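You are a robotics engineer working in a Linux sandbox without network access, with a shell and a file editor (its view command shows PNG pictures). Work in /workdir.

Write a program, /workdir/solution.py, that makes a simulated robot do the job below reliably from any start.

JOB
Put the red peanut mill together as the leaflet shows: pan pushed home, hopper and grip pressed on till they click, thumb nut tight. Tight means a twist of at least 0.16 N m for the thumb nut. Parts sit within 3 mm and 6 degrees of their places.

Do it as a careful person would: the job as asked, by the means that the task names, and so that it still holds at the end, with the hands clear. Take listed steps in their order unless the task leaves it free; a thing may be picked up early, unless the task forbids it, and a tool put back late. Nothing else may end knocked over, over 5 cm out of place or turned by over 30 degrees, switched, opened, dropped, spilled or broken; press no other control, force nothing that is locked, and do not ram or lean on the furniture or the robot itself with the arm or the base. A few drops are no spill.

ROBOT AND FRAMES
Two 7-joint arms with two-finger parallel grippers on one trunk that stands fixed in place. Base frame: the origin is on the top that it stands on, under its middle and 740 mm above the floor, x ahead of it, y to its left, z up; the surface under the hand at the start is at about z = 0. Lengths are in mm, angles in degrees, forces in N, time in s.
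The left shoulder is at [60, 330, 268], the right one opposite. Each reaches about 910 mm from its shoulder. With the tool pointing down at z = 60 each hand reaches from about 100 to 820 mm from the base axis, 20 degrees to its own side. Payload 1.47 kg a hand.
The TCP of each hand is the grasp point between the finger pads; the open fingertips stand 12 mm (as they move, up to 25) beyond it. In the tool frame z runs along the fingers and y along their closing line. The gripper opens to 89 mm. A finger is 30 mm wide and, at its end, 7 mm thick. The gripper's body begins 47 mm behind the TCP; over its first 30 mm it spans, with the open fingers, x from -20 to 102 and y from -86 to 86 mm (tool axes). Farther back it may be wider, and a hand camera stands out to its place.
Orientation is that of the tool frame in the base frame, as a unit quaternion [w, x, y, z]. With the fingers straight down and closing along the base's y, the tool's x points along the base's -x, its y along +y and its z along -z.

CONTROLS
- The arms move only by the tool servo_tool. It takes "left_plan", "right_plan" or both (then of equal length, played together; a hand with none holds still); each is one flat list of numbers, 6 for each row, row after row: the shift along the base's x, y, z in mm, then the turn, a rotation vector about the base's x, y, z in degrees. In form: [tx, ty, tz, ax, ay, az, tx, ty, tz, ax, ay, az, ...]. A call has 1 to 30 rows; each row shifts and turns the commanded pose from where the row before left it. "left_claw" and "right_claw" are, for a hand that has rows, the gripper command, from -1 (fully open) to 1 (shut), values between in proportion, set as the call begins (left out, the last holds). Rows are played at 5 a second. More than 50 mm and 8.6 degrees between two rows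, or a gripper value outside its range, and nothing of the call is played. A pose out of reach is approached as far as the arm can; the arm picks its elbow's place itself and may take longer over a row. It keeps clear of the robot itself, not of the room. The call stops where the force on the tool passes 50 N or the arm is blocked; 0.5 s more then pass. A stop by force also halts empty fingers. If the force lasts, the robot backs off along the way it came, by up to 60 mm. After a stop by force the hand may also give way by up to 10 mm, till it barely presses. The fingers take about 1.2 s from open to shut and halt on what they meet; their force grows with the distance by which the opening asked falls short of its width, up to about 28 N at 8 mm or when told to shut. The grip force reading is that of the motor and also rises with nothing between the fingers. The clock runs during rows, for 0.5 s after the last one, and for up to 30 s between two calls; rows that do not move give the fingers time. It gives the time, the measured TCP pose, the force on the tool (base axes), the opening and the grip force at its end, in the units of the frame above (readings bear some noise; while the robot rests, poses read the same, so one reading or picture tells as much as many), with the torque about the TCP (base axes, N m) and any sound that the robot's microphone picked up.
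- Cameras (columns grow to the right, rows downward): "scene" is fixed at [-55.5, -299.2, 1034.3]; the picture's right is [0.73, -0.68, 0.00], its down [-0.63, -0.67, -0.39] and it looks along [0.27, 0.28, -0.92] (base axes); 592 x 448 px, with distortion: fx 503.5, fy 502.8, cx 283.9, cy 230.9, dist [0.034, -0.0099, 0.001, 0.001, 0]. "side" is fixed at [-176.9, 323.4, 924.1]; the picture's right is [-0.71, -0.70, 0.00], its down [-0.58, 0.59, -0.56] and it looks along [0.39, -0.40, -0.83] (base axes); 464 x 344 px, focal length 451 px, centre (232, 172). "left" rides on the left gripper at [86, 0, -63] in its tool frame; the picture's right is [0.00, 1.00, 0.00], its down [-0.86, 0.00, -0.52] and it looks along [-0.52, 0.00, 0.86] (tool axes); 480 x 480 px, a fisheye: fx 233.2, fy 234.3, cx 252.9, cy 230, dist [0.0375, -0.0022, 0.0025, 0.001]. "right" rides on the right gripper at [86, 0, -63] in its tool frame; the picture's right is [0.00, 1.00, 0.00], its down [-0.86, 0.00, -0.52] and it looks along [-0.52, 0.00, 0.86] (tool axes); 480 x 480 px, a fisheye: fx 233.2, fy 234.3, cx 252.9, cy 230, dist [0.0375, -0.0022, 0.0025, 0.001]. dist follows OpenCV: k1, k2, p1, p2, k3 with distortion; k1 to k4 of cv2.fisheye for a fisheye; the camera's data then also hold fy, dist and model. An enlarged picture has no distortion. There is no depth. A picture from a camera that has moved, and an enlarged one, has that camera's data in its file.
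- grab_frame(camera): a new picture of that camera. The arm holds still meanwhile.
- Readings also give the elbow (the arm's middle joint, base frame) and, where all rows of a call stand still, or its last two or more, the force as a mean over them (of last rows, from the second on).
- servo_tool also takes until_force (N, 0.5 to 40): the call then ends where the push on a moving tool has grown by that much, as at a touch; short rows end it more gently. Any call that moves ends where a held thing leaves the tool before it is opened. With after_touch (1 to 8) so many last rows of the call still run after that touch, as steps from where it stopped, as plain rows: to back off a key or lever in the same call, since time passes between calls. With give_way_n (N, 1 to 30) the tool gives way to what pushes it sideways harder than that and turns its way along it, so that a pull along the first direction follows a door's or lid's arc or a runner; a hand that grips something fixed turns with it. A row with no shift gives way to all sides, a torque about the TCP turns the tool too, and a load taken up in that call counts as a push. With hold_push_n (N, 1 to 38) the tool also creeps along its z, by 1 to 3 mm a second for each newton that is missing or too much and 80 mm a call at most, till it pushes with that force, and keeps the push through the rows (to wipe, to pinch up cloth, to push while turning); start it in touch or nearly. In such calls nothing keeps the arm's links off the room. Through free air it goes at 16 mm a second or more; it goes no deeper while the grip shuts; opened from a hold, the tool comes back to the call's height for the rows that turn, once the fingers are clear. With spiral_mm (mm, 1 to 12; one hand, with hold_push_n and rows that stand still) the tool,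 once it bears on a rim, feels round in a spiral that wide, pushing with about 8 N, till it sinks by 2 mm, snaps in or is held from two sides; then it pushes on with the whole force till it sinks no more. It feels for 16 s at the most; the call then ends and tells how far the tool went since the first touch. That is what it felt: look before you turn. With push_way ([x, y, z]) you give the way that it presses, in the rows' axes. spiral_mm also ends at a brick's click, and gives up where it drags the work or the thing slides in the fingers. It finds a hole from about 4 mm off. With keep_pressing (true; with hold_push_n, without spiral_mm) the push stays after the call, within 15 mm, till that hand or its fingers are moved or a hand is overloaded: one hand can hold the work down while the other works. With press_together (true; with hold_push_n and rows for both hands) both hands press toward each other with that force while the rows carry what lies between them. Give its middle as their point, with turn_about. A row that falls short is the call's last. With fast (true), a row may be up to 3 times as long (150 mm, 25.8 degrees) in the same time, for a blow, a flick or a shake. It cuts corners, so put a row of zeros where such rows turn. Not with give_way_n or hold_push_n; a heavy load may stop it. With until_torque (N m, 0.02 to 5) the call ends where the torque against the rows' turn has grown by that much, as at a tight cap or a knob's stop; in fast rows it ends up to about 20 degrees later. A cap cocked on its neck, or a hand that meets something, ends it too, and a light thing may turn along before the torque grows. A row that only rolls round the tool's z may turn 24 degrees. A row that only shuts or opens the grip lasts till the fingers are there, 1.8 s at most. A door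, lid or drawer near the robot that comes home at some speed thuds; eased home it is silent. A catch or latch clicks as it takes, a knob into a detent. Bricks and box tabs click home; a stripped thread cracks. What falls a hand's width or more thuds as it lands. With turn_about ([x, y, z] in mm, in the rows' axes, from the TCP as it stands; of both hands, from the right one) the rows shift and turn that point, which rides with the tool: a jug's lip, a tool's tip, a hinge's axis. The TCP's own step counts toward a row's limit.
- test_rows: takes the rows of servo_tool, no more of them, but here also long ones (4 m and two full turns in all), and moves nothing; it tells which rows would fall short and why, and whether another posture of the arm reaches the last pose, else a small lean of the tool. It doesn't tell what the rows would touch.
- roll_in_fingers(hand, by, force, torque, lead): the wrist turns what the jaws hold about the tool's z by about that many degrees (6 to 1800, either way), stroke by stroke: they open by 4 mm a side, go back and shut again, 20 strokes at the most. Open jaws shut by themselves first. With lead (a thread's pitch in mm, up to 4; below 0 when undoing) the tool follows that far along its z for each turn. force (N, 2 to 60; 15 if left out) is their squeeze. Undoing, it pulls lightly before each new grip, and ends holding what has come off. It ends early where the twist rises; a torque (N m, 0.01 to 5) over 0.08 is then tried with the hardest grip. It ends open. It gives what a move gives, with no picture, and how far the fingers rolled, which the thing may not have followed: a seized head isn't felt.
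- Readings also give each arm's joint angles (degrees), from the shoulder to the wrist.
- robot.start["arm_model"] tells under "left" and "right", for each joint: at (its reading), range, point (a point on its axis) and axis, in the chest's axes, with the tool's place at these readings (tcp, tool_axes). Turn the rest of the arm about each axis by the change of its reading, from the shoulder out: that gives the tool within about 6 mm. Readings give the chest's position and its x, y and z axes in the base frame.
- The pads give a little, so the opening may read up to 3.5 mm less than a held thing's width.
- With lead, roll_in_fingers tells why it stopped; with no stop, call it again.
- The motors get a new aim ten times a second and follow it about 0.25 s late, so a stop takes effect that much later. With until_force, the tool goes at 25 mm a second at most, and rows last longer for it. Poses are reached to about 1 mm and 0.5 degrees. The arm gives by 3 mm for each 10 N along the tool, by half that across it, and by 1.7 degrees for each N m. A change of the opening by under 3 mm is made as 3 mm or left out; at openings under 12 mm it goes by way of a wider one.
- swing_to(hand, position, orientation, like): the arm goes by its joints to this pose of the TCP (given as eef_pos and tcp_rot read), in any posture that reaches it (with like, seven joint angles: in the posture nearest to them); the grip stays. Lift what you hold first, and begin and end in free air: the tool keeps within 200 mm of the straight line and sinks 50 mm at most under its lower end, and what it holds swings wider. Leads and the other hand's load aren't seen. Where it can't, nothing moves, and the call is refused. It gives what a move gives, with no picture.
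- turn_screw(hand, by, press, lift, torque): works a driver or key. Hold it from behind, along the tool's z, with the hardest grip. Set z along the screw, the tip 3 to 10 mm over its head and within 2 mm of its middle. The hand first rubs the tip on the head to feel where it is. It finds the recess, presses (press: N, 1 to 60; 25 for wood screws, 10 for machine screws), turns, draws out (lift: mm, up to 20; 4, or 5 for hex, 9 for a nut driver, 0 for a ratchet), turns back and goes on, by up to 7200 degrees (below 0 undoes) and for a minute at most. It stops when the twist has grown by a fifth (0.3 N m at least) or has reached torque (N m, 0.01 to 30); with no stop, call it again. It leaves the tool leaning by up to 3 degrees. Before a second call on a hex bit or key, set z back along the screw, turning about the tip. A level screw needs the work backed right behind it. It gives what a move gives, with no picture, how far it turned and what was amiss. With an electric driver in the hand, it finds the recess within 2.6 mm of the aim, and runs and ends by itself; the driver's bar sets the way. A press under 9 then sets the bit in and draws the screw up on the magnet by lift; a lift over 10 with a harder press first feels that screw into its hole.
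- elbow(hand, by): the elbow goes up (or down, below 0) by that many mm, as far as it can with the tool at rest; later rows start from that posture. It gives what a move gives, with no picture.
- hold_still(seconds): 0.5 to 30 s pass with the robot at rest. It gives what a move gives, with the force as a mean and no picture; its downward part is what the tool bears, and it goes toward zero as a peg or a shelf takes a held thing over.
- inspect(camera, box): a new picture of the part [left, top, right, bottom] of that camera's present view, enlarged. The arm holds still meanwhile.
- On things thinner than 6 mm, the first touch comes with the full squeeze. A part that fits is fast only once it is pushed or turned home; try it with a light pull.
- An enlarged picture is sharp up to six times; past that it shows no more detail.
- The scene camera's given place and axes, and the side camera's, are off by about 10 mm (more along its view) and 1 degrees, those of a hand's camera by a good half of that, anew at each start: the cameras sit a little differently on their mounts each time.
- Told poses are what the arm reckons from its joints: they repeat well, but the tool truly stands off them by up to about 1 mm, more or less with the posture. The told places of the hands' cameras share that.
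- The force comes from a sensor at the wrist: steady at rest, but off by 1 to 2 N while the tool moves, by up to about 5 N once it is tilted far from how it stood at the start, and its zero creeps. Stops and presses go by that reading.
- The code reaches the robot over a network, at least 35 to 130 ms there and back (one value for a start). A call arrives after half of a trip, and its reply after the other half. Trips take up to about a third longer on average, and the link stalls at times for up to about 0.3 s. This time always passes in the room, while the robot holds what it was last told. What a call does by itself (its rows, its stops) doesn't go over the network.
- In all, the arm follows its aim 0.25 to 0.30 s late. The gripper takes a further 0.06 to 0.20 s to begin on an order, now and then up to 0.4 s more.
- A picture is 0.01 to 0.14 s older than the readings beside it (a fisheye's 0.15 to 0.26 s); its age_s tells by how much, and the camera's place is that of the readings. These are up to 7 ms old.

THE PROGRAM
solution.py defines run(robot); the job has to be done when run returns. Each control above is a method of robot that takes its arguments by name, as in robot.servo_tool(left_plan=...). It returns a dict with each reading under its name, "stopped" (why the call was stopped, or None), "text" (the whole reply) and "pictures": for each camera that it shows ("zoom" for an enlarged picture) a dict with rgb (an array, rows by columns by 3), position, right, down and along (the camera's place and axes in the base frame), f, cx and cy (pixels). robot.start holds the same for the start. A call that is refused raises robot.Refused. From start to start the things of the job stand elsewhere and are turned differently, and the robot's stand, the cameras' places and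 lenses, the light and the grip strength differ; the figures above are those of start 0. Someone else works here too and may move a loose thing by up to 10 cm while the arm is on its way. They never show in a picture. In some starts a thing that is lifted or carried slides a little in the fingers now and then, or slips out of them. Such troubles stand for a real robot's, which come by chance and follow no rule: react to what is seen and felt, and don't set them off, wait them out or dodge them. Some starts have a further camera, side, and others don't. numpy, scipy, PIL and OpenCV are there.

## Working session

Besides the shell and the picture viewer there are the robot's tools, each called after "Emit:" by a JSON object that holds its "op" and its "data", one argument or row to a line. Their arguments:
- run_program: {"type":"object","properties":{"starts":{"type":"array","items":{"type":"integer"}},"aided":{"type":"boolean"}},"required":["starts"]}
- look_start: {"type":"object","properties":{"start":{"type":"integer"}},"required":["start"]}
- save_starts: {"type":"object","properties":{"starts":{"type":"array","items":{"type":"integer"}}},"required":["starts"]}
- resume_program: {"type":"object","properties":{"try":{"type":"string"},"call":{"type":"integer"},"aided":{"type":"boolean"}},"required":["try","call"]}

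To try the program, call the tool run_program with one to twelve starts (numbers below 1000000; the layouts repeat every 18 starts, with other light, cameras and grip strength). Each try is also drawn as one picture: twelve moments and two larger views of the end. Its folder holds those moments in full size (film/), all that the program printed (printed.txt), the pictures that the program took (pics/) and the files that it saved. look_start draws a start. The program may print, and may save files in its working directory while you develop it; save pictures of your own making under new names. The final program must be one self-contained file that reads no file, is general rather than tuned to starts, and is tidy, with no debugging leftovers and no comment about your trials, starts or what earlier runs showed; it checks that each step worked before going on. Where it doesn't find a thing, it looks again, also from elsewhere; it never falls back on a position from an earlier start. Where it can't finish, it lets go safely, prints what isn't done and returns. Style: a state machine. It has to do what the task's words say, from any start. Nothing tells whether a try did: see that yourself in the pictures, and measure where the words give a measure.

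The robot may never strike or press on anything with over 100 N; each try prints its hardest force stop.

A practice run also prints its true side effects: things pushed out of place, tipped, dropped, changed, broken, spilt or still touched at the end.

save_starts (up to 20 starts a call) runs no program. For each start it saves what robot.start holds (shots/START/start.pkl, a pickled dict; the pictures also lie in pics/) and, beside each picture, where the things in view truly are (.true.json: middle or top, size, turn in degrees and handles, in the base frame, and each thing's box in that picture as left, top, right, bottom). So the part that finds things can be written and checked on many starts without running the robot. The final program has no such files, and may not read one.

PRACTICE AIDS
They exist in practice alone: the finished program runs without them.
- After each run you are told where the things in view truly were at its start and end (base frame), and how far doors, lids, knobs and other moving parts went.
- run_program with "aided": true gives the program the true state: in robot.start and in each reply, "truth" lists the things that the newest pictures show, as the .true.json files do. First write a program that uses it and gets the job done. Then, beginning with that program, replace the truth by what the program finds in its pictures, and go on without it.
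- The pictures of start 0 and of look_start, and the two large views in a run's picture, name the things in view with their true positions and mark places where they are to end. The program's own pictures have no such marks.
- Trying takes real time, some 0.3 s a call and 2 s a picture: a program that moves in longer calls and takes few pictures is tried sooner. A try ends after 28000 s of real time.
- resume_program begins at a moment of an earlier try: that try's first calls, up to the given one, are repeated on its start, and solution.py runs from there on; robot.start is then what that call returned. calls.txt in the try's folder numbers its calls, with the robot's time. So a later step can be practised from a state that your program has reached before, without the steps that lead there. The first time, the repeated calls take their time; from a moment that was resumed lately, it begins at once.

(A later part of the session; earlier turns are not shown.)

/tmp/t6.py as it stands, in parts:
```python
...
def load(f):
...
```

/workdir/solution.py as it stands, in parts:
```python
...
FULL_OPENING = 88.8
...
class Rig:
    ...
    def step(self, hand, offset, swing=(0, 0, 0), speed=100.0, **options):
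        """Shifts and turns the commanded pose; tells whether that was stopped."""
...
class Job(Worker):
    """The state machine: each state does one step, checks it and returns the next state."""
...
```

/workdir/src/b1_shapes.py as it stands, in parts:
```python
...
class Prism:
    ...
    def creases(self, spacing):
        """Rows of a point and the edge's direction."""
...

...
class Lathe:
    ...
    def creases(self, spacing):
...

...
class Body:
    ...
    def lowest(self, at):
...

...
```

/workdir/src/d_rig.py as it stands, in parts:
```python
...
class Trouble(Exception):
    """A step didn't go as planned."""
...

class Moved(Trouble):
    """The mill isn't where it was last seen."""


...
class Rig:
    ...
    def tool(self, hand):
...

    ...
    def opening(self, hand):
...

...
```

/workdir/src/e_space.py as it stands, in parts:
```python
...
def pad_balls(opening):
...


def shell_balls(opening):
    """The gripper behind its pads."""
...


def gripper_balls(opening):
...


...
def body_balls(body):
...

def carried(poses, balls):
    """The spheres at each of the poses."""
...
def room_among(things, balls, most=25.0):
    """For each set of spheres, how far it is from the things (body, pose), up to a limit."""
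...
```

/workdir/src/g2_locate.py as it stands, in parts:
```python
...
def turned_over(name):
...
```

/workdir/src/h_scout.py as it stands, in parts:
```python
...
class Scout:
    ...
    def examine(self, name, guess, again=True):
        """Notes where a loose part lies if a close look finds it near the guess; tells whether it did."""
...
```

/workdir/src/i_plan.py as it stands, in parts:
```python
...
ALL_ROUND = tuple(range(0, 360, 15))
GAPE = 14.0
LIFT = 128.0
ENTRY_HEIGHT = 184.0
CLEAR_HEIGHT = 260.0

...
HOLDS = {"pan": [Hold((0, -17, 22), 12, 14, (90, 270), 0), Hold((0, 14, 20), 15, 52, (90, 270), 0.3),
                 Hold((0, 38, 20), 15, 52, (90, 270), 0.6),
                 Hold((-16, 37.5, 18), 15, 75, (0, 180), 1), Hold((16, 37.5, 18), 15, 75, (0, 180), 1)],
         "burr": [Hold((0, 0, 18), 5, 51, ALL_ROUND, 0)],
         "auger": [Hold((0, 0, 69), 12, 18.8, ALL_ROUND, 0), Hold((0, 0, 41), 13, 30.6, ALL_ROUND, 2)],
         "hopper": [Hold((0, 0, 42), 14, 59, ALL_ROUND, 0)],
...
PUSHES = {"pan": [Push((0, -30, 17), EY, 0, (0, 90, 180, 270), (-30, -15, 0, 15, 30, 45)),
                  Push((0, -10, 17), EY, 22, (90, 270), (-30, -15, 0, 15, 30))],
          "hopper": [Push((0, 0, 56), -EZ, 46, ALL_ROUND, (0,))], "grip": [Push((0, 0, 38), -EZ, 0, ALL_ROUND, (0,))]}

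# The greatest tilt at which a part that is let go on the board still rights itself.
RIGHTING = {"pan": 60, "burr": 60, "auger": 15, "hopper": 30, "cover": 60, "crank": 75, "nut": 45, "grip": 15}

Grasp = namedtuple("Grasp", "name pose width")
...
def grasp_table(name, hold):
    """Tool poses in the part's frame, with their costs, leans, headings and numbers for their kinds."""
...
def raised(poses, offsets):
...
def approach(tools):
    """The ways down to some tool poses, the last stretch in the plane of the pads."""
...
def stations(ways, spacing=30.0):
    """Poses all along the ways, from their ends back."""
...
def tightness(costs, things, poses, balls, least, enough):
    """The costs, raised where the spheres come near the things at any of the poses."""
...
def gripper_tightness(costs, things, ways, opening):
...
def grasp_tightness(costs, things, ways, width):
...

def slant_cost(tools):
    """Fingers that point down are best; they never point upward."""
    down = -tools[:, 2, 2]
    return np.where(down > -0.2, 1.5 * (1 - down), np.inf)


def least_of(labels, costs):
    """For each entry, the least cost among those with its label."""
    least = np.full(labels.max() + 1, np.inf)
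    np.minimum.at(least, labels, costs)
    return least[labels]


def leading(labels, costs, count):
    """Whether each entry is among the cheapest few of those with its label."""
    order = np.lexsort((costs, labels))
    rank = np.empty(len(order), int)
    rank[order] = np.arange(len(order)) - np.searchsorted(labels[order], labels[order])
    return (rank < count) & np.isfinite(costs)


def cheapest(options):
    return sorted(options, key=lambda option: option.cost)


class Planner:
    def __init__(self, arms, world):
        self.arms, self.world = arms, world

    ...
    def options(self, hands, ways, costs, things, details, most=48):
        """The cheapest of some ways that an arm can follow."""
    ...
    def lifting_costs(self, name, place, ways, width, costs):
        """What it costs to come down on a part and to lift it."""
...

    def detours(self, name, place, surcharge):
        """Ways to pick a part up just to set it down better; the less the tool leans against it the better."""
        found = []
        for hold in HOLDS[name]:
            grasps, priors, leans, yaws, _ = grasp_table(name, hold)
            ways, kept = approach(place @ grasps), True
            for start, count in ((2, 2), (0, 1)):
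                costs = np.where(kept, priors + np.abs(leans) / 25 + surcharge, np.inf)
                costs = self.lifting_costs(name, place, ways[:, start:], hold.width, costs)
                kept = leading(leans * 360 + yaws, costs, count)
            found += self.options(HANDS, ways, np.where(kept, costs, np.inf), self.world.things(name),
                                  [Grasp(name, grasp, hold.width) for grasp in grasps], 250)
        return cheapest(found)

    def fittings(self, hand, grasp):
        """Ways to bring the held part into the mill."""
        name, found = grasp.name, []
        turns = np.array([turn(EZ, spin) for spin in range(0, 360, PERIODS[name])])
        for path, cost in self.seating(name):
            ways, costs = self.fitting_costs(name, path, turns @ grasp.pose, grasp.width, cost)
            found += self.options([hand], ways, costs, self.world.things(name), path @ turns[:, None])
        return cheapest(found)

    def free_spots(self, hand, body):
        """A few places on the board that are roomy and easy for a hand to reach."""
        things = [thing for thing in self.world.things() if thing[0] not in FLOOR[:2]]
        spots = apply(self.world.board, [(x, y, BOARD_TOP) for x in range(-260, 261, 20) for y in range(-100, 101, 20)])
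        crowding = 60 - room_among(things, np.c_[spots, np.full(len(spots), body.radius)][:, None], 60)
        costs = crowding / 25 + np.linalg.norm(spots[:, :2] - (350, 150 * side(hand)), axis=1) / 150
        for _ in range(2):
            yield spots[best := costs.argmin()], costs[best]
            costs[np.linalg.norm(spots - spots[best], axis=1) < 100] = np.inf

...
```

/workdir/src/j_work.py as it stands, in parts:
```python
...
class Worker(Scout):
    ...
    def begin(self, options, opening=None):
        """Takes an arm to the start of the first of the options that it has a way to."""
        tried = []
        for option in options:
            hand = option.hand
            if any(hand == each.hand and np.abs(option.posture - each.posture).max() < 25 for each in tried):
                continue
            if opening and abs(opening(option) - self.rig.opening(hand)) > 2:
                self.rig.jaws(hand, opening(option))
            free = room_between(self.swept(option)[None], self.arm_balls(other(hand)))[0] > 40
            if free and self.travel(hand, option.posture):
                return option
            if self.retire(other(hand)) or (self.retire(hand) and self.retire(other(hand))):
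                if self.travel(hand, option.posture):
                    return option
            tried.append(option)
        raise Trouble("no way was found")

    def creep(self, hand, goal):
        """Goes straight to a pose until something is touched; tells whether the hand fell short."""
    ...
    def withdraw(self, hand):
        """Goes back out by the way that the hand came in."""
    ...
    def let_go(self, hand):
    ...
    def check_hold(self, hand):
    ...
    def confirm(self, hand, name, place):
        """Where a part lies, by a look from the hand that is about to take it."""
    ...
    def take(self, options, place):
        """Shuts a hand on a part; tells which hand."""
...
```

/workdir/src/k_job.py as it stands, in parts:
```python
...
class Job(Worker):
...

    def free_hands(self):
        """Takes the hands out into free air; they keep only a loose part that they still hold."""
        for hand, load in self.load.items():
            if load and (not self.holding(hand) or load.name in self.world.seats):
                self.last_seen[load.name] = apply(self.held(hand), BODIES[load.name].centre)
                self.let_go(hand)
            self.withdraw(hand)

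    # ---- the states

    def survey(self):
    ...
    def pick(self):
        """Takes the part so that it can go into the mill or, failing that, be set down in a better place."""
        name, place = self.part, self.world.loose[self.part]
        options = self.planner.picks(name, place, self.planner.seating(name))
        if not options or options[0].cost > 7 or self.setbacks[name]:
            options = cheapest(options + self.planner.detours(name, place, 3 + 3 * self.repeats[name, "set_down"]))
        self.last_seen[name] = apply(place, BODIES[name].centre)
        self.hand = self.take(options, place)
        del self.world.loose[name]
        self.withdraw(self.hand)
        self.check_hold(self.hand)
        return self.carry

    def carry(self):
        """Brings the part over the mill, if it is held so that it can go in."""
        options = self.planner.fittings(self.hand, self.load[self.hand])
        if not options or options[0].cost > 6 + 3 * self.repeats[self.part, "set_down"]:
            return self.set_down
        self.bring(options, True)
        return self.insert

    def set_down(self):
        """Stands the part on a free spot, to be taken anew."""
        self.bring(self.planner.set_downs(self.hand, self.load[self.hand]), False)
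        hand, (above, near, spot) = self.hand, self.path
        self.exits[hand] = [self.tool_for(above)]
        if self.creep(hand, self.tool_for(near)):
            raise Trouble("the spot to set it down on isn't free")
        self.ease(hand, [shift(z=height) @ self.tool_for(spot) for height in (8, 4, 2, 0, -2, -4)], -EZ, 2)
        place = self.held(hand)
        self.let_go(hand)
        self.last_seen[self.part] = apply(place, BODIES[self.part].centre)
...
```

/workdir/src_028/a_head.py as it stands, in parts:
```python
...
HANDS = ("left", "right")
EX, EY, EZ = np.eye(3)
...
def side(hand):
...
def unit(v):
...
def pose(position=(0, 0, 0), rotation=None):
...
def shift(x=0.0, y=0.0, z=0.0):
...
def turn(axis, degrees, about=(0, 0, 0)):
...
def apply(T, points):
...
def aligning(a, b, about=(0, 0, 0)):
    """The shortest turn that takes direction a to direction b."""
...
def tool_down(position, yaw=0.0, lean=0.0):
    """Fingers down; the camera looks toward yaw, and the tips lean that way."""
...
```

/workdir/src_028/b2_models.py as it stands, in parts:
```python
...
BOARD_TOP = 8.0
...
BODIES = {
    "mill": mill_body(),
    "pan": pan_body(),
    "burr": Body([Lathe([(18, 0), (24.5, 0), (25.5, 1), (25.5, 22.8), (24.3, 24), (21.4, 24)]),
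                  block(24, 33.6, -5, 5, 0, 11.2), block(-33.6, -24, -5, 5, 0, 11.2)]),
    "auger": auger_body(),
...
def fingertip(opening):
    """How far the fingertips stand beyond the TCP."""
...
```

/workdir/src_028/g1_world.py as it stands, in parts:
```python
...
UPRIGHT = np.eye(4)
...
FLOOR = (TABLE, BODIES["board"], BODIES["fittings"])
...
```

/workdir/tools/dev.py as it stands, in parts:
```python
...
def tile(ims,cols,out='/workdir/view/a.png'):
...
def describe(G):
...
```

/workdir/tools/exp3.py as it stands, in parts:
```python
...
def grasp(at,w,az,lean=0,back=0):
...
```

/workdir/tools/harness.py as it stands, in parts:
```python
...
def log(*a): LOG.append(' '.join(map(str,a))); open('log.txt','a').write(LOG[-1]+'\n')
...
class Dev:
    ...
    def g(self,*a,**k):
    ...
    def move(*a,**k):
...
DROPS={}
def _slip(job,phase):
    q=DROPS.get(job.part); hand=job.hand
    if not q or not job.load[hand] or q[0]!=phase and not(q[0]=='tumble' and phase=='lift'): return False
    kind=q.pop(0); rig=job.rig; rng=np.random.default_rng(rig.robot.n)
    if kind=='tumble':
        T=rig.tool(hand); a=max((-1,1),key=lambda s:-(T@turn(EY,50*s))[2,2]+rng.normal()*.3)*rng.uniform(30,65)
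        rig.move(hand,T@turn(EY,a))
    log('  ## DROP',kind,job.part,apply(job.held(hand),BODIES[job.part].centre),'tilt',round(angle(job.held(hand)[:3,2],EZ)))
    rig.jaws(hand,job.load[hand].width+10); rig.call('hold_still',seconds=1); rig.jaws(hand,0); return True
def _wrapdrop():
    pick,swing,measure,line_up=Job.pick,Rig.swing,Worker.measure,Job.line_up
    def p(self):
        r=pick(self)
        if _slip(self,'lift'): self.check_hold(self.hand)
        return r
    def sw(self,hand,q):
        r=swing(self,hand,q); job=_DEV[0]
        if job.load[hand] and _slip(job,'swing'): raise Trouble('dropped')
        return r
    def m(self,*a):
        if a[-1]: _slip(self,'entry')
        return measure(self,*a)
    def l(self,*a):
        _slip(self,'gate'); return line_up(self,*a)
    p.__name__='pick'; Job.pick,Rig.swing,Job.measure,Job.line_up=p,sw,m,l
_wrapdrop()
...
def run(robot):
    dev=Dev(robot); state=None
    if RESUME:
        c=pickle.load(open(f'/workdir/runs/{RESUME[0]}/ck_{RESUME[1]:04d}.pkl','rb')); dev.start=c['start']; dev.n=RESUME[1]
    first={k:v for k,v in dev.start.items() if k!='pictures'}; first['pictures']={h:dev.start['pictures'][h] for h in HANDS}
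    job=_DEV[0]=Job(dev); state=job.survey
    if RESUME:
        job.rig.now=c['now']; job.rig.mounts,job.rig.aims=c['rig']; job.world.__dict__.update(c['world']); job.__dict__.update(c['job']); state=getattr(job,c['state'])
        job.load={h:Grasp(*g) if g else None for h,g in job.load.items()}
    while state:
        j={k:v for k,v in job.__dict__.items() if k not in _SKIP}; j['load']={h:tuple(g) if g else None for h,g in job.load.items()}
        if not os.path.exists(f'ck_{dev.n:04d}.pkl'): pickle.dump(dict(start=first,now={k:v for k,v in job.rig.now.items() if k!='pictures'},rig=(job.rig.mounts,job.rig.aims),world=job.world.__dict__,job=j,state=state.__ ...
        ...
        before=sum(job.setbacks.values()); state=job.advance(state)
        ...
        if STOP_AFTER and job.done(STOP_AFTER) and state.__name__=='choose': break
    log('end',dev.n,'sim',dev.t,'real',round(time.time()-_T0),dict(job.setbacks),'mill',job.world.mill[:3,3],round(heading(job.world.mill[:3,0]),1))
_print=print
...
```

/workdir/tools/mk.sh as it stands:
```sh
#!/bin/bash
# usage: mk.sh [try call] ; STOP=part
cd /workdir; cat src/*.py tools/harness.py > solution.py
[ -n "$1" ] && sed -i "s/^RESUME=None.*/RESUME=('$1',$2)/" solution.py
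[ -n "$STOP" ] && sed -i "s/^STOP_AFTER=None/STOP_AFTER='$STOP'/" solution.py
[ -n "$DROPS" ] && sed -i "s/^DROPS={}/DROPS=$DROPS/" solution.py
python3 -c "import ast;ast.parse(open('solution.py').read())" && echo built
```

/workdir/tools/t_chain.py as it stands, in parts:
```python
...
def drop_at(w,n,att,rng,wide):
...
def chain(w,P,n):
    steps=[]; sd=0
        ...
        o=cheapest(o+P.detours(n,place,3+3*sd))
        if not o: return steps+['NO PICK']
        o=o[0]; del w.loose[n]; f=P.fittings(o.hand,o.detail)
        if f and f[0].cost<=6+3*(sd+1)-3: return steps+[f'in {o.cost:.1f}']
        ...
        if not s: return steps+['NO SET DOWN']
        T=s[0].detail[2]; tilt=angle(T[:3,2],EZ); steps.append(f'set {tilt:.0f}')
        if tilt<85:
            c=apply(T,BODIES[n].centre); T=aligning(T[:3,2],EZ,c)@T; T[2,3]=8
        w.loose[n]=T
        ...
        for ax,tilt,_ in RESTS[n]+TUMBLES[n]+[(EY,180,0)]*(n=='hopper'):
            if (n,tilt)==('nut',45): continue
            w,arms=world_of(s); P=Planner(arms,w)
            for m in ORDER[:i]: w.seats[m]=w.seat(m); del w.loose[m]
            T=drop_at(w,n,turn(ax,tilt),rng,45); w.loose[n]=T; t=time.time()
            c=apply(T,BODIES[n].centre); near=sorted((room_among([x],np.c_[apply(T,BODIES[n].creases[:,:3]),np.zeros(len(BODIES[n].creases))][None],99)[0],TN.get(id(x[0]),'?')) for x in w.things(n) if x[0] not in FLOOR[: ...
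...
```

```bash
cd /workdir && python3 - <<'E'
def sub(f,a,b):
    s=open(f).read(); assert s.count(a)==1,(f,a,s.count(a)); open(f,'w').write(s.replace(a,b))
def between(f,a,b,new):
    s=open(f).read(); i=s.index(a); j=s.index(b,i) if b else len(s); open(f,'w').write(s[:i]+new+s[j:])
f='src/i_plan.py'
sub(f,'''# The greatest tilt at which a part that is let go on the board still rights itself.
RIGHTING = {"pan": 60, "burr": 60, "auger": 15, "hopper": 30, "cover": 60, "crank": 75, "nut": 45, "grip": 15}
''','''# The greatest tilt at which a part that is let go on the board still rights itself, and how far it may fall there.
RIGHTING = {"pan": 60, "burr": 60, "auger": 15, "hopper": 30, "cover": 60, "crank": 75, "nut": 60, "grip": 15}
TILTS = (0, 180, *range(15, 106, 15), *range(-15, -106, -15))
MOST_FALL = 9.0
''')
sub(f,'''def slant_cost(tools):
    """Fingers that point down are best; they never point upward."""
    down = -tools[:, 2, 2]
    return np.where(down > -0.2, 1.5 * (1 - down), np.inf)
''','''def slant_cost(tools):
    """Fingers that point down are best; they never point upward."""
    down = -tools[:, 2, 2]
    return np.where(down > -0.2, 1.5 * (1 - down), np.inf)


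def landings(name, grasps, width):
    """For each of the tilts about the closing line and each grasp: the part's attitude, how high above the
    board it has to be let go for the gripper to stay clear, and what it costs to leave it so."""
    balls, points = np.vstack([gripper_balls(width + GAPE), pad_balls(width)]), BODIES[name].creases[::3, :3]
    attitudes, falls, costs = np.tile(UPRIGHT, (len(TILTS), len(grasps), 1, 1)), [], []
    for tilt, attitude in zip(TILTS, attitudes):
        attitude[:, :3, :3] = Rotation.from_rotvec(tilt * unit(grasps[:, :3, 1] * (1, 1, 0)), degrees=True).as_matrix()
        tools = attitude @ grasps
        gripper = tools[:, 2, 3] + (tools[:, 2, :3] @ balls[:, :3].T - balls[:, 3]).min(1)
        falls.append(np.maximum(0, (attitude[:, 2, :3] @ points.T).min(1) - gripper + 2.5))
        rest = abs(tilt) / 6 if abs(tilt) <= RIGHTING[name] else 16 + abs(abs(tilt) - 90) / 5
        costs.append(np.where(falls[-1] > MOST_FALL, np.inf, rest + falls[-1] / 2 + slant_cost(tools)))
    return attitudes, np.array(falls), np.array(costs)


def backed_off(tools, ways, thing, opening):
    """The tool poses, moved against their ways till the pads just touch the thing."""
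    for _ in range(20):
        overlap = -room_among([thing], carried(tools, pad_balls(opening)))
        tools = raised(tools, -np.maximum(0, overlap)[:, None] * ways)
    return tools
''')
between(f,'    def detours(self','    def fittings(self','''    def detours(self, name, place, surcharge):
        """Ways to pick a part up just to set it down better."""
        found = []
        for hold in HOLDS[name]:
            grasps, priors, leans, yaws, _ = grasp_table(name, hold)
            ways = approach(place @ grasps)
            costs = self.lifting_costs(name, place, ways[:, 2:], hold.width, priors + surcharge)
            alive = np.isfinite(costs)
            if alive.any():
                costs[alive] += landings(name, grasps[alive], hold.width)[2].min(0)
            costs[~leading(leans * 360 + yaws, costs, 2)] = np.inf
            costs = self.lifting_costs(name, place, ways, hold.width, costs)
            costs[~leading(leans * 360 + yaws, costs, 1)] = np.inf
            found += self.options(HANDS, ways, costs, self.world.things(name),
                                  [Grasp(name, grasp, hold.width) for grasp in grasps], 250)
        return cheapest(found)

''')
between(f,'    def free_spots(self',None,'''    def awkwardness(self, name, spots, middle):
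        """How crowded some spots are for a part, and how far they are from where the hands work best."""
        things = [thing for thing in self.world.things(name) if thing[0] not in FLOOR[:2]]
        room = room_among(things, np.c_[spots, np.full(len(spots), BODIES[name].radius)][:, None], 60)
        return (60 - room) / 25 + np.linalg.norm(spots[:, :2] - middle, axis=1) / 150

    def free_spots(self, hand, name):
        """Two good places on the board to set a part down, with their costs."""
        grid = itertools.product(range(-260, 261, 20), range(-100, 101, 20), [BOARD_TOP])
        spots = apply(self.world.board, list(grid))
        costs = self.awkwardness(name, spots, (350, 150 * side(hand)))
        for _ in range(2):
            yield spots[best := costs.argmin()], costs[best]
            costs[np.linalg.norm(spots - spots[best], axis=1) < 100] = np.inf

    def set_downs(self, hand, grasp):
        """Ways to set the held part down on the board, as nearly upright as the grasp allows."""
        body, things, paths, costs = BODIES[grasp.name], self.world.things(grasp.name), [], []
        attitudes, falls, rests = (each[:, 0] for each in landings(grasp.name, grasp.pose[None], grasp.width))
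        for (spot, crowding), i in itertools.product(self.free_spots(hand, grasp.name), np.argsort(rests)[:6]):
            lean = attitudes[i] @ pose(-body.centre)
            lean = shift(z=falls[i] - body.lowest(lean)) @ lean
            paths += [[pose(spot + z * EZ) @ turn(EZ, yaw) @ lean for z in (LIFT, 20, 0)] for yaw in ALL_ROUND]
            costs += [crowding + rests[i]] * len(ALL_ROUND)
        paths, solids = np.array(paths), [thing for thing in things if thing[0] not in FLOOR[:2]]
        ways = paths @ grasp.pose
        costs = tightness(np.array(costs), solids, [paths[:, -1]], body_balls(body), 3, 15)
        return self.options([hand], ways, grasp_tightness(costs, things, ways, grasp.width), things, paths, 150)

    def nudges(self, name):
        """Ways to shove a part toward free room with the shut fingers; one that stands on its edge topples."""
        place, things = self.world.loose[name], self.world.things(name)
        part, points = (BODIES[name], place), apply(place, BODIES[name].creases[::3, :3])
        middle = np.r_[apply(place, BODIES[name].centre)[:2], points[:, 2].max() - 8]
        styles = list(itertools.product(ALL_ROUND, (90, 270), (-30, 0, 30)))
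        shoves = np.array([turn(EZ, yaw)[:3, 0] for yaw, _, _ in styles])
        tools = np.array([tool_down(middle, yaw + roll) @ turn(EX, tilt) for yaw, roll, tilt in styles])
        tools = backed_off(tools @ shift(z=-fingertip(0)), shoves, part, 0)
        ready, end = (raised(tools, length * shoves) for length in (-6, SHOVE))
        ways = np.concatenate([approach(ready)[:, ::2], end[:, None]], 1)
        costs = slant_cost(ready) + self.awkwardness(name, middle + SHOVE * shoves, (350, 0))
        costs += np.linalg.norm(tools[:, :2, 3] - middle[:2], axis=1) / 20
        course = stations(raised(np.tile(UPRIGHT, (len(ways), 2, 1, 1)), shoves[:, None] * [[4], [SHOVE]]), 8)
        costs = tightness(costs, things, course, np.c_[points + 3 * EZ, np.zeros(len(points))], -0.5, 1)
        costs = tightness(costs, [part], stations(ways[:, :2]), gripper_balls(0), 2, 4)
        return self.options(HANDS, ways, gripper_tightness(costs, things, ways, 0), things, ways)

    def pushes(self, name, short):
        """Ways to push a part home, or nearer to it, that stands short of its seat."""
        seat, things, found = self.world.mill @ self.world.seat(name), self.world.things(name), []
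        for push, left in itertools.product(PUSHES[name], (0, 15, 35)[:1 + (short > 25) + (short > 45)]):
            tools = np.array([pose(push.point) @ turn(EX, tilt) @ tool_down((0, 0, 0), yaw) @
                              shift(z=-fingertip(push.opening)) for tilt in push.tilts for yaw in push.headings])
            tools = backed_off(tools, push.way, (BODIES[name], UPRIGHT), push.opening)
            ready, end = (seat @ raised(tools, -push.way * back) for back in (short + 7, left))
            ways = np.concatenate([approach(ready)[:, ::2], end[:, None]], 1)
            costs = gripper_tightness(slant_cost(ready) / 3 + left / 15, things, ways, push.opening)
            costs = tightness(costs, [(BODIES[name], UPRIGHT)], [tools], shell_balls(push.opening), 2, 6)
            found += self.options(HANDS, ways, costs, things, [(push.opening, left)] * len(ways))
        return cheapest(found)
''')
sub(f,'LIFT = 128.0\n','LIFT = 128.0\nSHOVE = 35.0\n')
sub('src/d_rig.py','''class Moved(Trouble):''','''class Blocked(Trouble):
    """No arm has a way to where it is needed."""


class Moved(Trouble):''')
sub('src/j_work.py','raise Trouble("no way was found")','raise Blocked("no way was found")')
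sub('src/j_work.py','''            if opening and abs(opening(option) - self.rig.opening(hand)) > 2:''','''            if opening and abs(opening(option) - self.rig.opening(hand)) > 2:''')
f='src/k_job.py'
sub(f,'''        self.hand = self.take(options, place)
        del self.world.loose[name]
        self.withdraw(self.hand)
        self.check_hold(self.hand)
        return self.carry
''','''        try:
            self.hand = self.take(options, place)
        except Blocked:
            return self.nudge
        del self.world.loose[name]
        self.withdraw(self.hand)
        self.check_hold(self.hand)
        return self.carry

    def nudge(self):
        """Shoves a part that can't be taken as it lies."""
        name, place = self.part, self.world.loose[self.part]
        option = self.begin(self.planner.nudges(name), lambda option: 0)
        hand, (above, ready, end) = option.hand, option.way
        self.confirm(hand, name, place)
        self.exits[hand] = [above]
        if self.creep(hand, ready):
            raise Trouble(f"the {hand} hand met something on its way to the {name}")
        self.exits[hand].append(ready)
        self.creep(hand, end)
        place = pose(self.rig.tool(hand)[:3, 3] - ready[:3, 3]) @ place
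        self.withdraw(hand)
        return self.find_again(place)
''')
sub(f,'''        self.let_go(hand)
        self.last_seen[self.part] = apply(place, BODIES[self.part].centre)
        self.examine(self.part, place)
        return self.choose
''','''        self.let_go(hand)
        return self.find_again(place)
''')
sub(f,'''    def free_hands(self):''','''    def find_again(self, place):
        """Looks at the part where the hand has just left it."""
        self.last_seen[self.part] = apply(place, BODIES[self.part].centre)
        self.examine(self.part, place)
        return self.choose

    def free_hands(self):''')
E
python3 - <<'E'
s=open('/workdir/tools/t_chain.py').read()
s=s.replace("if not o: return steps+['NO PICK']","if not o:\n            g=P.nudges(n); return steps+['NO PICK',f'nudge {len(g)}',g and (round(g[0].cost,1),(g[0].way[2]-g[0].way[1])[:2,3].round(),describe(g[0].way[1]))]")
s=s.replace("steps.append(f'set {tilt:.0f}')","steps.append(f'set {tilt:.0f}+{BODIES[n].lowest(T)-8:.0f} [{describe(o.way[-1])[9:18]} >{describe(s[0].way[-1])[13:18]}]')")
s=s.replace("if tilt<85:\n            c=apply(T,BODIES[n].centre); T=aligning(T[:3,2],EZ,c)@T; T[2,3]=8","c=apply(T,BODIES[n].centre); T=aligning(T[:3,2],EZ if tilt<RIGHTING[n]+3 else -EZ if tilt>150 else unit(T[:3,2]*(1,1,0)),c)@T; T[2,3]+=8-BODIES[n].lowest(T)")
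s=s.replace("if (n,tilt)==('nut',45): continue","if not(abs(tilt)>100 or n in('crank','nut','pan') and tilt or (s,n,tilt)==(0,'burr',90)): continue")
s=s.replace("T=drop_at(w,n,turn(ax,tilt),rng,45);","T=drop_at(w,n,turn(ax,170 if tilt==190 and 0 else tilt),rng,45);")
open('/workdir/tools/t_chain.py','w').write(s)
E
(python3 tools/t_chain.py 0 3 8 > /tmp/c0.txt 2>&1 &) ; python3 tools/t_chain.py 1 9 16 > /tmp/c1.txt 2>&1; sleep 15;  cat /tmp/c0.txt /tmp/c1.txt | sort -k2,2 -k3,4 -s | sed 's/\. / /g; s/  */ /g' | cut -c1-170
```

```text
0 burr x 90 [ 200 -142 33.] mill 40 ['in 6.3'] 3s
0 burr y 180 [ 165 -118 20.] mill 8 ['set 90+0 [lean 30 > -60]', 'in 6.0'] 12s
3 burr y 180 [372 -57 20.] mill 33 ['set 90+0 [lean 30 > -60]', 'in 4.0'] 10s
8 burr y 180 [320 -54 20.] crank 9 ['set 90+1 [lean -45 > 45]', 'in 9.6'] 8s
1 burr y 180 [226 -51 20.] mill 24 ['set 90+-0 [lean 30 > -60]', 'in 3.9'] 11s
9 burr y 180 [247 67 20.] mill 3 ['set 90+0 [lean 30 > -60]', 'in 5.1'] 7s
16 burr y 180 [241 -77 20.] mill 7 ['set 90+-0 [lean 30 > -60]', 'in 4.0'] 7s
0 cover y 180 [332 221 17.] nut 74 ['set 90+-0 [lean 30 > -60]', 'in 4.1'] 12s
3 cover y 180 [434 152 17.] mill 3 ['set 90+-0 [lean 30 > -60]', 'in 4.4'] 12s
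8 cover y 180 [420 268 17.] leaflet 69 ['set 90+-0 [lean 30 > -60]', 'in 4.5'] 13s
1 cover y 180 [360 167 17.] mill 17 ['set 90+-0 [lean 30 > -60]', 'in 4.4'] 12s
9 cover y 180 [410 321 17.] leaflet 79 ['set 90+-0 [lean 30 > -60]', 'in 4.3'] 15s
16 cover y 180 [207 107 17.] mill 13 ['set 90+-0 [lean 30 > -60]', 'in 4.6'] 15s
0 crank x -90 [ 262 -135 22.] mill 3 ['NO PICK', 'nudge 33', (np.float64(4.0), array([-36., -20.]), 'yaw 120 lean 0 at [ 278 -126 53.]')] 3s
3 crank x -90 [326 -97 22.] fittings 21 ['NO PICK', 'nudge 89', (np.float64(2.6), array([-41., 0.]), 'yaw 90 lean 0 at [338 -97 53.]')] 2s
8 crank x -90 [ 393 -131 22.] fittings 33 ['NO PICK', 'nudge 88', (np.float64(4.2), array([-29., -29.]), 'yaw 135 lean 0 at [ 407 -117 53.]')] 2s
1 crank x -90 [417 -80 22.] fittings 4 ['NO PICK', 'nudge 37', (np.float64(4.7), array([ 29., -29.]), 'yaw -135 lean 0 at [401 -64 53.]')] 2s
9 crank x -90 [309 168 22.] mill 9 ['NO PICK', 'nudge 44', (np.float64(7.7), array([40., 11.]), 'yaw -75 lean 0 at [253 153 50.]')] 3s
16 crank x -90 [ 364 -232 22.] grip 23 ['NO PICK', 'nudge 79', (np.float64(4.5), array([40., 11.]), 'yaw 105 lean 0 at [ 350 -236 53.]')] 3s
0 crank x 90 [321 -37 22.] mill 1 ['NO PICK', 'nudge 2', (np.float64(10.1), array([-11., -40.]), 'yaw 165 lean 0 at [340 32 50.]')] 3s
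3 crank x 90 [374 -54 22.] mill 45 ['NO PICK', 'nudge 92', (np.float64(4.3), array([11., 40.]), 'yaw 165 lean 0 at [371 -64 53.]')] 2s
8 crank x 90 [403 -70 22.] fittings 7 ['NO PICK', 'nudge 34', (np.float64(5.8), array([-11., -40.]), 'yaw 165 lean 0 at [409 -44 53.]')] 2s
1 crank x 90 [425 -32 22.] fittings 25 ['NO PICK', 'nudge 89', (np.float64(3.3), array([21., 36.]), 'yaw 150 lean 0 at [415 -49 53.]')] 3s
9 crank x 90 [371 209 22.] mill 56 ['NO PICK', 'nudge 78', (np.float64(3.4), array([ 0., 41.]), 'yaw 180 lean 0 at [371 183 53.]')] 3s
16 crank x 90 [374 -72 22.] mill 15 ['NO PICK', 'nudge 40', (np.float64(6.9), array([29., 29.]), 'yaw 135 lean 0 at [348 -98 50.]')] 3s
0 crank y 190 [ 228 -112 14.] mill 8 ['set 60+-0 [lean 40 > -90]', 'in 2.8'] 7s
3 crank y 190 [432 -78 14.] fittings 23 ['set 60+-0 [lean 40 > -90]', 'in 2.9'] 7s
8 crank y 190 [454 -28 14.] fittings 14 ['set 60+-0 [lean 35 > -75]', 'in 2.9'] 8s
1 crank y 190 [425 -5 14.] mill 29 ['set 75+-0 [lean 20 > -75]', 'in 2.6'] 7s
9 crank y 190 [420 72 14.] mill 8 ['set 105+7 [lean 23 > -45]', 'in 8.3'] 6s
16 crank y 190 [427 -69 14.] mill 15 ['set 60+-0 [lean 35 > -75]', 'in 2.6'] 7s
0 hopper y 180 [191 227 36.] foot 73 ['set 90+0 [lean 30 > -60]', 'in 3.1'] 20s
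3 hopper y 180 [323 184 36.] mill 10 ['set 90+0 [lean 30 > -60]', 'in 2.7'] 18s
8 hopper y 180 [319 333 36.] nut 73 ['set 90+-0 [lean 30 > -60]', 'in 3.1'] 21s
1 hopper y 180 [324 239 36.] cover 14 ['set 90+-0 [lean 30 > -60]', 'in 3.0'] 18s
9 hopper y 180 [434 77 36.] mill 4 ['set 90+-0 [lean 15 > -75]', 'in 2.9'] 14s
16 hopper y 180 [205 105 36.] mill 14 ['set 90+-0 [lean 30 > -60]', 'in 3.1'] 16s
0 nut y 180 [389 -42 16.] mill 57 ['set 90+4 [lean -60 > 30]', 'set 15+0 [lean 15 > -60]', 'in 1.6'] 13s
3 nut y 180 [327 372 8.] ? 99 ['set 90+4 [lean -60 > 30]', 'set 30+0 [lean -0 > -60]', 'in 1.5'] 12s
8 nut y 180 [170 327 8.] foot 32 ['set 90+4 [lean -60 > 30]', 'set 15+0 [lean 15 > -60]', 'in 1.8'] 6s
1 nut y 180 [377 93 16.] mill 7 ['set 105+3 [lean -45 > 30]', 'set 15+-0 [lean 15 > -60]', 'in 1.6'] 14s
9 nut y 180 [210 258 16.] foot 89 ['set 90+4 [lean -60 > 30]', 'set 15+0 [lean 15 > -60]', 'in 1.8'] 14s
16 nut y 180 [346 145 16.] mill 25 ['set 90+4 [lean -60 > 30]', 'set 15+0 [lean 15 > -60]', 'in 1.7'] 14s
0 nut y 45 [392 58 20.] leaflet 52 ['set 0+-0 [lean -15 > 30]', 'in 1.9'] 10s
3 nut y 45 [315 210 20.] mill 50 ['in 4.6'] 4s
8 nut y 45 [231 113 20.] mill 51 ['set 0+0 [lean 15 > -30]', 'in 1.6'] 9s
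1 nut y 45 [419 124 20.] mill 47 ['in 4.0'] 4s
9 nut y 45 [231 301 20.] foot 96 ['in 4.8'] 3s
16 nut y 45 [294 -82 20.] mill 22 ['in 3.6'] 5s
0 nut y 90 [382 111 21.] leaflet 69 ['set 15+0 [lean 15 > -60]', 'in 1.6'] 8s
3 nut y 90 [291 355 13.] ? 99 ['set 0+1 [lean 30 > -60]', 'in 2.5'] 8s
8 nut y 90 [326 239 21.] mill 83 ['set 30+-0 [lean 0 > -60]', 'in 1.8'] 4s
1 nut y 90 [416 86 21.] mill 46 ['set 30+-0 [lean 0 > -60]', 'in 1.6'] 10s
9 nut y 90 [246 310 21.] ? 99 ['set 15+0 [lean 15 > -60]', 'in 1.7'] 9s
16 nut y 90 [373 177 21.] mill 54 ['set 15+0 [lean 15 > -60]', 'in 1.6'] 10s
0 pan y -90 [181 151 34.] hopper 54 ['set 15+0 [lean 15 > -60]', 'in 3.7'] 6s
3 pan y -90 [210 184 34.] mill 33 ['set 15+0 [lean 15 > -60]', 'in 2.4'] 7s
8 pan y -90 [226 176 34.] mill 30 ['set 0+0 [lean 30 > -60]', 'in 3.7'] 7s
1 pan y -90 [269 157 34.] mill 2 ['set 0+0 [lean 30 > -60]', 'in 1.8'] 7s
9 pan y -90 [244 105 34.] burr 3 ['set 0+0 [lean 30 > -60]', 'in 1.6'] 6s
16 pan y -90 [382 169 34.] hopper 43 ['set 15+-0 [lean 15 > -60]', 'in 2.1'] 7s
0 pan y 180 [257 73 26.] mill 1 ['set 90+0 [lean 30 > -60]', 'set 0+0 [lean 15 > -75]', 'in 2.9'] 10s
3 pan y 180 [204 116 26.] mill 49 ['set 90+0 [lean 30 > -60]', 'set 0+0 [lean 30 > -60]', 'in 2.4'] 11s
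8 pan y 180 [226 -21 26.] burr 19 ['set 60+0 [lean 30 > -90]', 'in 3.4'] 7s
1 pan y 180 [273 275 26.] hopper 11 ['set 60+-0 [lean 30 > -90]', 'in 2.7'] 6s
9 pan y 180 [121 94 18.] burr 39 ['set 60+0 [lean 30 > -90]', 'in 1.6'] 6s
16 pan y 180 [272 179 26.] hopper 19 ['set 60+-0 [lean 30 > -90]', 'in 2.7'] 6s
0 pan y 90 [205 132 34.] mill 43 ['set 0+0 [lean 30 > -60]', 'in 3.0'] 6s
3 pan y 90 [337 182 34.] cover 4 ['set 15+0 [lean 15 > -60]', 'in 2.8'] 7s
8 pan y 90 [252 137 34.] mill 11 ['set 0+0 [lean 30 > -60]', 'in 2.3'] 7s
1 pan y 90 [382 123 34.] mill 9 ['set 0+-0 [lean 30 > -60]', 'in 2.1'] 6s
9 pan y 90 [201 178 34.] crank 17 ['set 0+0 [lean 30 > -60]', 'in 2.0'] 7s
16 pan y 90 [263 150 34.] mill 15 ['set 0+0 [lean 30 > -60]', 'in 3.1'] 8s
```

```bash
cd /workdir && python3 - <<'E'
def sub(f,a,b):
    s=open(f).read(); assert s.count(a)==1,(f,a,s.count(a)); open(f,'w').write(s.replace(a,b))
sub('src/i_plan.py','''        middle = np.r_[apply(place, BODIES[name].centre)[:2], points[:, 2].max() - 8]
        styles = list(itertools.product(ALL_ROUND, (90, 270), (-30, 0, 30)))
''','''        middle, styles = points.mean(0), list(itertools.product(ALL_ROUND, (90, 270), (-30, 0, 30)))
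''')
f='tools/harness.py'
sub(f,"not(q[0]=='tumble' and phase=='lift')","not(q[0] in('tumble','throw') and phase=='lift')")
sub(f,"    log('  ## DROP'","""    if kind=='throw':
        T=rig.tool(hand); rig.move(hand,shift(z=rng.uniform(50,90))@T); d=unit((job.world.mill[:3,3]-T[:3,3])*(1,1,0))
        rig.step(hand,d*60,speed=150,**{hand+'_claw':1-2*min(88,job.load[hand].width+10)/FULL_OPENING})
    log('  ## DROP'""")
sub(f,"_wrapdrop()\n_SKIP","""_wrapdrop()
def _over(n): return (DROPS.get(n) or [0])[0]=='over'
_land=landings
def landings(name,grasps,width):
    global MOST_FALL
    if not _over(name): return _land(name,grasps,width)
    MOST_FALL=35; a,f,c=_land(name,turned_over(name)@grasps,width); MOST_FALL=9
    return a@turned_over(name),f,c-f/2.2
_picks,_fittings,_again=Planner.picks,Planner.fittings,Job.find_again
Planner.picks=lambda s,n,*a:[] if _over(n) else _picks(s,n,*a)
Planner.fittings=lambda s,h,g:[] if _over(g.name) else _fittings(s,h,g)
def _ag(s,place):
    if _over(s.part): DROPS[s.part].pop(0); log('  ## OVER',s.part); s.repeats[s.part,'set_down']-=1
    return _again(s,place)
Job.find_again=_ag
_SKIP""")
sub(f,"log('end',dev.n","log('truth',_TRUTH); log('end',dev.n")
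E
DROPS="{'cover':['over','lift'],'crank':['over','throw','tumble'],'nut':['over','lift','throw'],'grip':['lift','throw','entry']}" tools/mk.sh 030_start13 742; grep -n "^DROPS\|^RESUME" solution.py; sed -n 738,746p runs/030_start13/calls.txt | cut -c1-150
```

```text
built
2283:RESUME=('030_start13',742)
2383:DROPS={'cover':['over','lift'],'crank':['over','throw','tumble'],'nut':['over','lift','throw'],'grip':['lift','throw','entry']}
738 1301.7 s servo_tool
739 1303.1 s servo_tool
740 1305.6 s servo_tool
741 1306.6 s servo_tool
742 1310.8 s servo_tool
743 1319.0 s servo_tool
744 1319.9 s swing_to
745 1321.0 s hold_still
746 1321.0 s inspect
```

Emit:
{"op": "resume_program", "data": {
  "try": "030_start13",
  "call": 742,
  "aided": true
}}

```text
start 13: the program ran to its end; ended at 3894 s after 1531 calls; force stops 0; side effects: pm pan was dropped, not set down; pm thumb nut was dropped, not set down; pm ring was dropped, not set down; pm rotor was dropped, not set down; picture: runs/031_start13/film.png
truly, at the start (base frame, mm): peanut mill middle [279.0, 30.0, 90.0], turned -94.0 degrees; catch pan middle [264.0, 158.0, 26.0], turned 117.0 degrees; ring burr middle [448.0, -114.0, 20.0], turned 178.0 degrees; auger middle [377.0, -130.0, 54.0], turned -97.0 degrees; hopper cover middle [424.0, 173.0, 17.0], turned 172.0 degrees; crank middle [268.0, -248.0, 21.0], turned -25.0 degrees; hopper middle [362.0, 328.0, 36.0], turned -70.0 degrees; thumb nut middle [262.0, 338.0, 16.0], turned -4.0 degrees; crank grip middle [441.0, -248.0, 22.0], turned 25.0 degrees; mill leaflet middle [608.0, -2.0, 133.0], turned -91.0 degrees; mill board middle [329.0, 27.0, 12.0], turned -94.0 degrees
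truly, at the end (base frame, mm): peanut mill middle [280.0, 30.0, 90.0], turned -94.0 degrees; catch pan middle [282.0, 30.0, 36.0], turned -94.0 degrees; ring burr middle [300.0, 28.0, 82.0], turned 86.0 degrees; auger middle [300.0, 29.0, 116.0], turned -2.0 degrees; hopper cover middle [300.0, 29.0, 140.0], turned -120.0 degrees; crank middle [299.0, -8.0, 163.0], turned -93.0 degrees; hopper middle [300.0, 28.0, 110.0], turned 81.0 degrees; thumb nut middle [300.0, 28.0, 169.0], turned 101.0 degrees; crank grip middle [690.0, -153.0, 17.0], turned -63.0 degrees
cover, pick: the cover isn't in the left hand
cover, pick: the cover isn't in the left hand
crank, pick: the crank isn't in the left hand
crank, pick: the crank isn't in the left hand
crank, pick: the crank isn't in the left hand
nut, pick: the nut isn't in the left hand
nut, pick: the nut isn't in the left hand
nut, pick: the nut isn't in the right hand
grip, pick: the grip isn't in the left hand
grip, pick: the grip isn't in the right hand
grip, take_stock: it wasn't found
grip, take_stock: it wasn't found
grip, take_stock: it wasn't found
grip, nudge: no way was found
grip, take_stock: it wasn't found
grip, take_stock: it wasn't found
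grip, take_stock: it wasn't found
grip, take_stock: it wasn't found
Not done: grip
```

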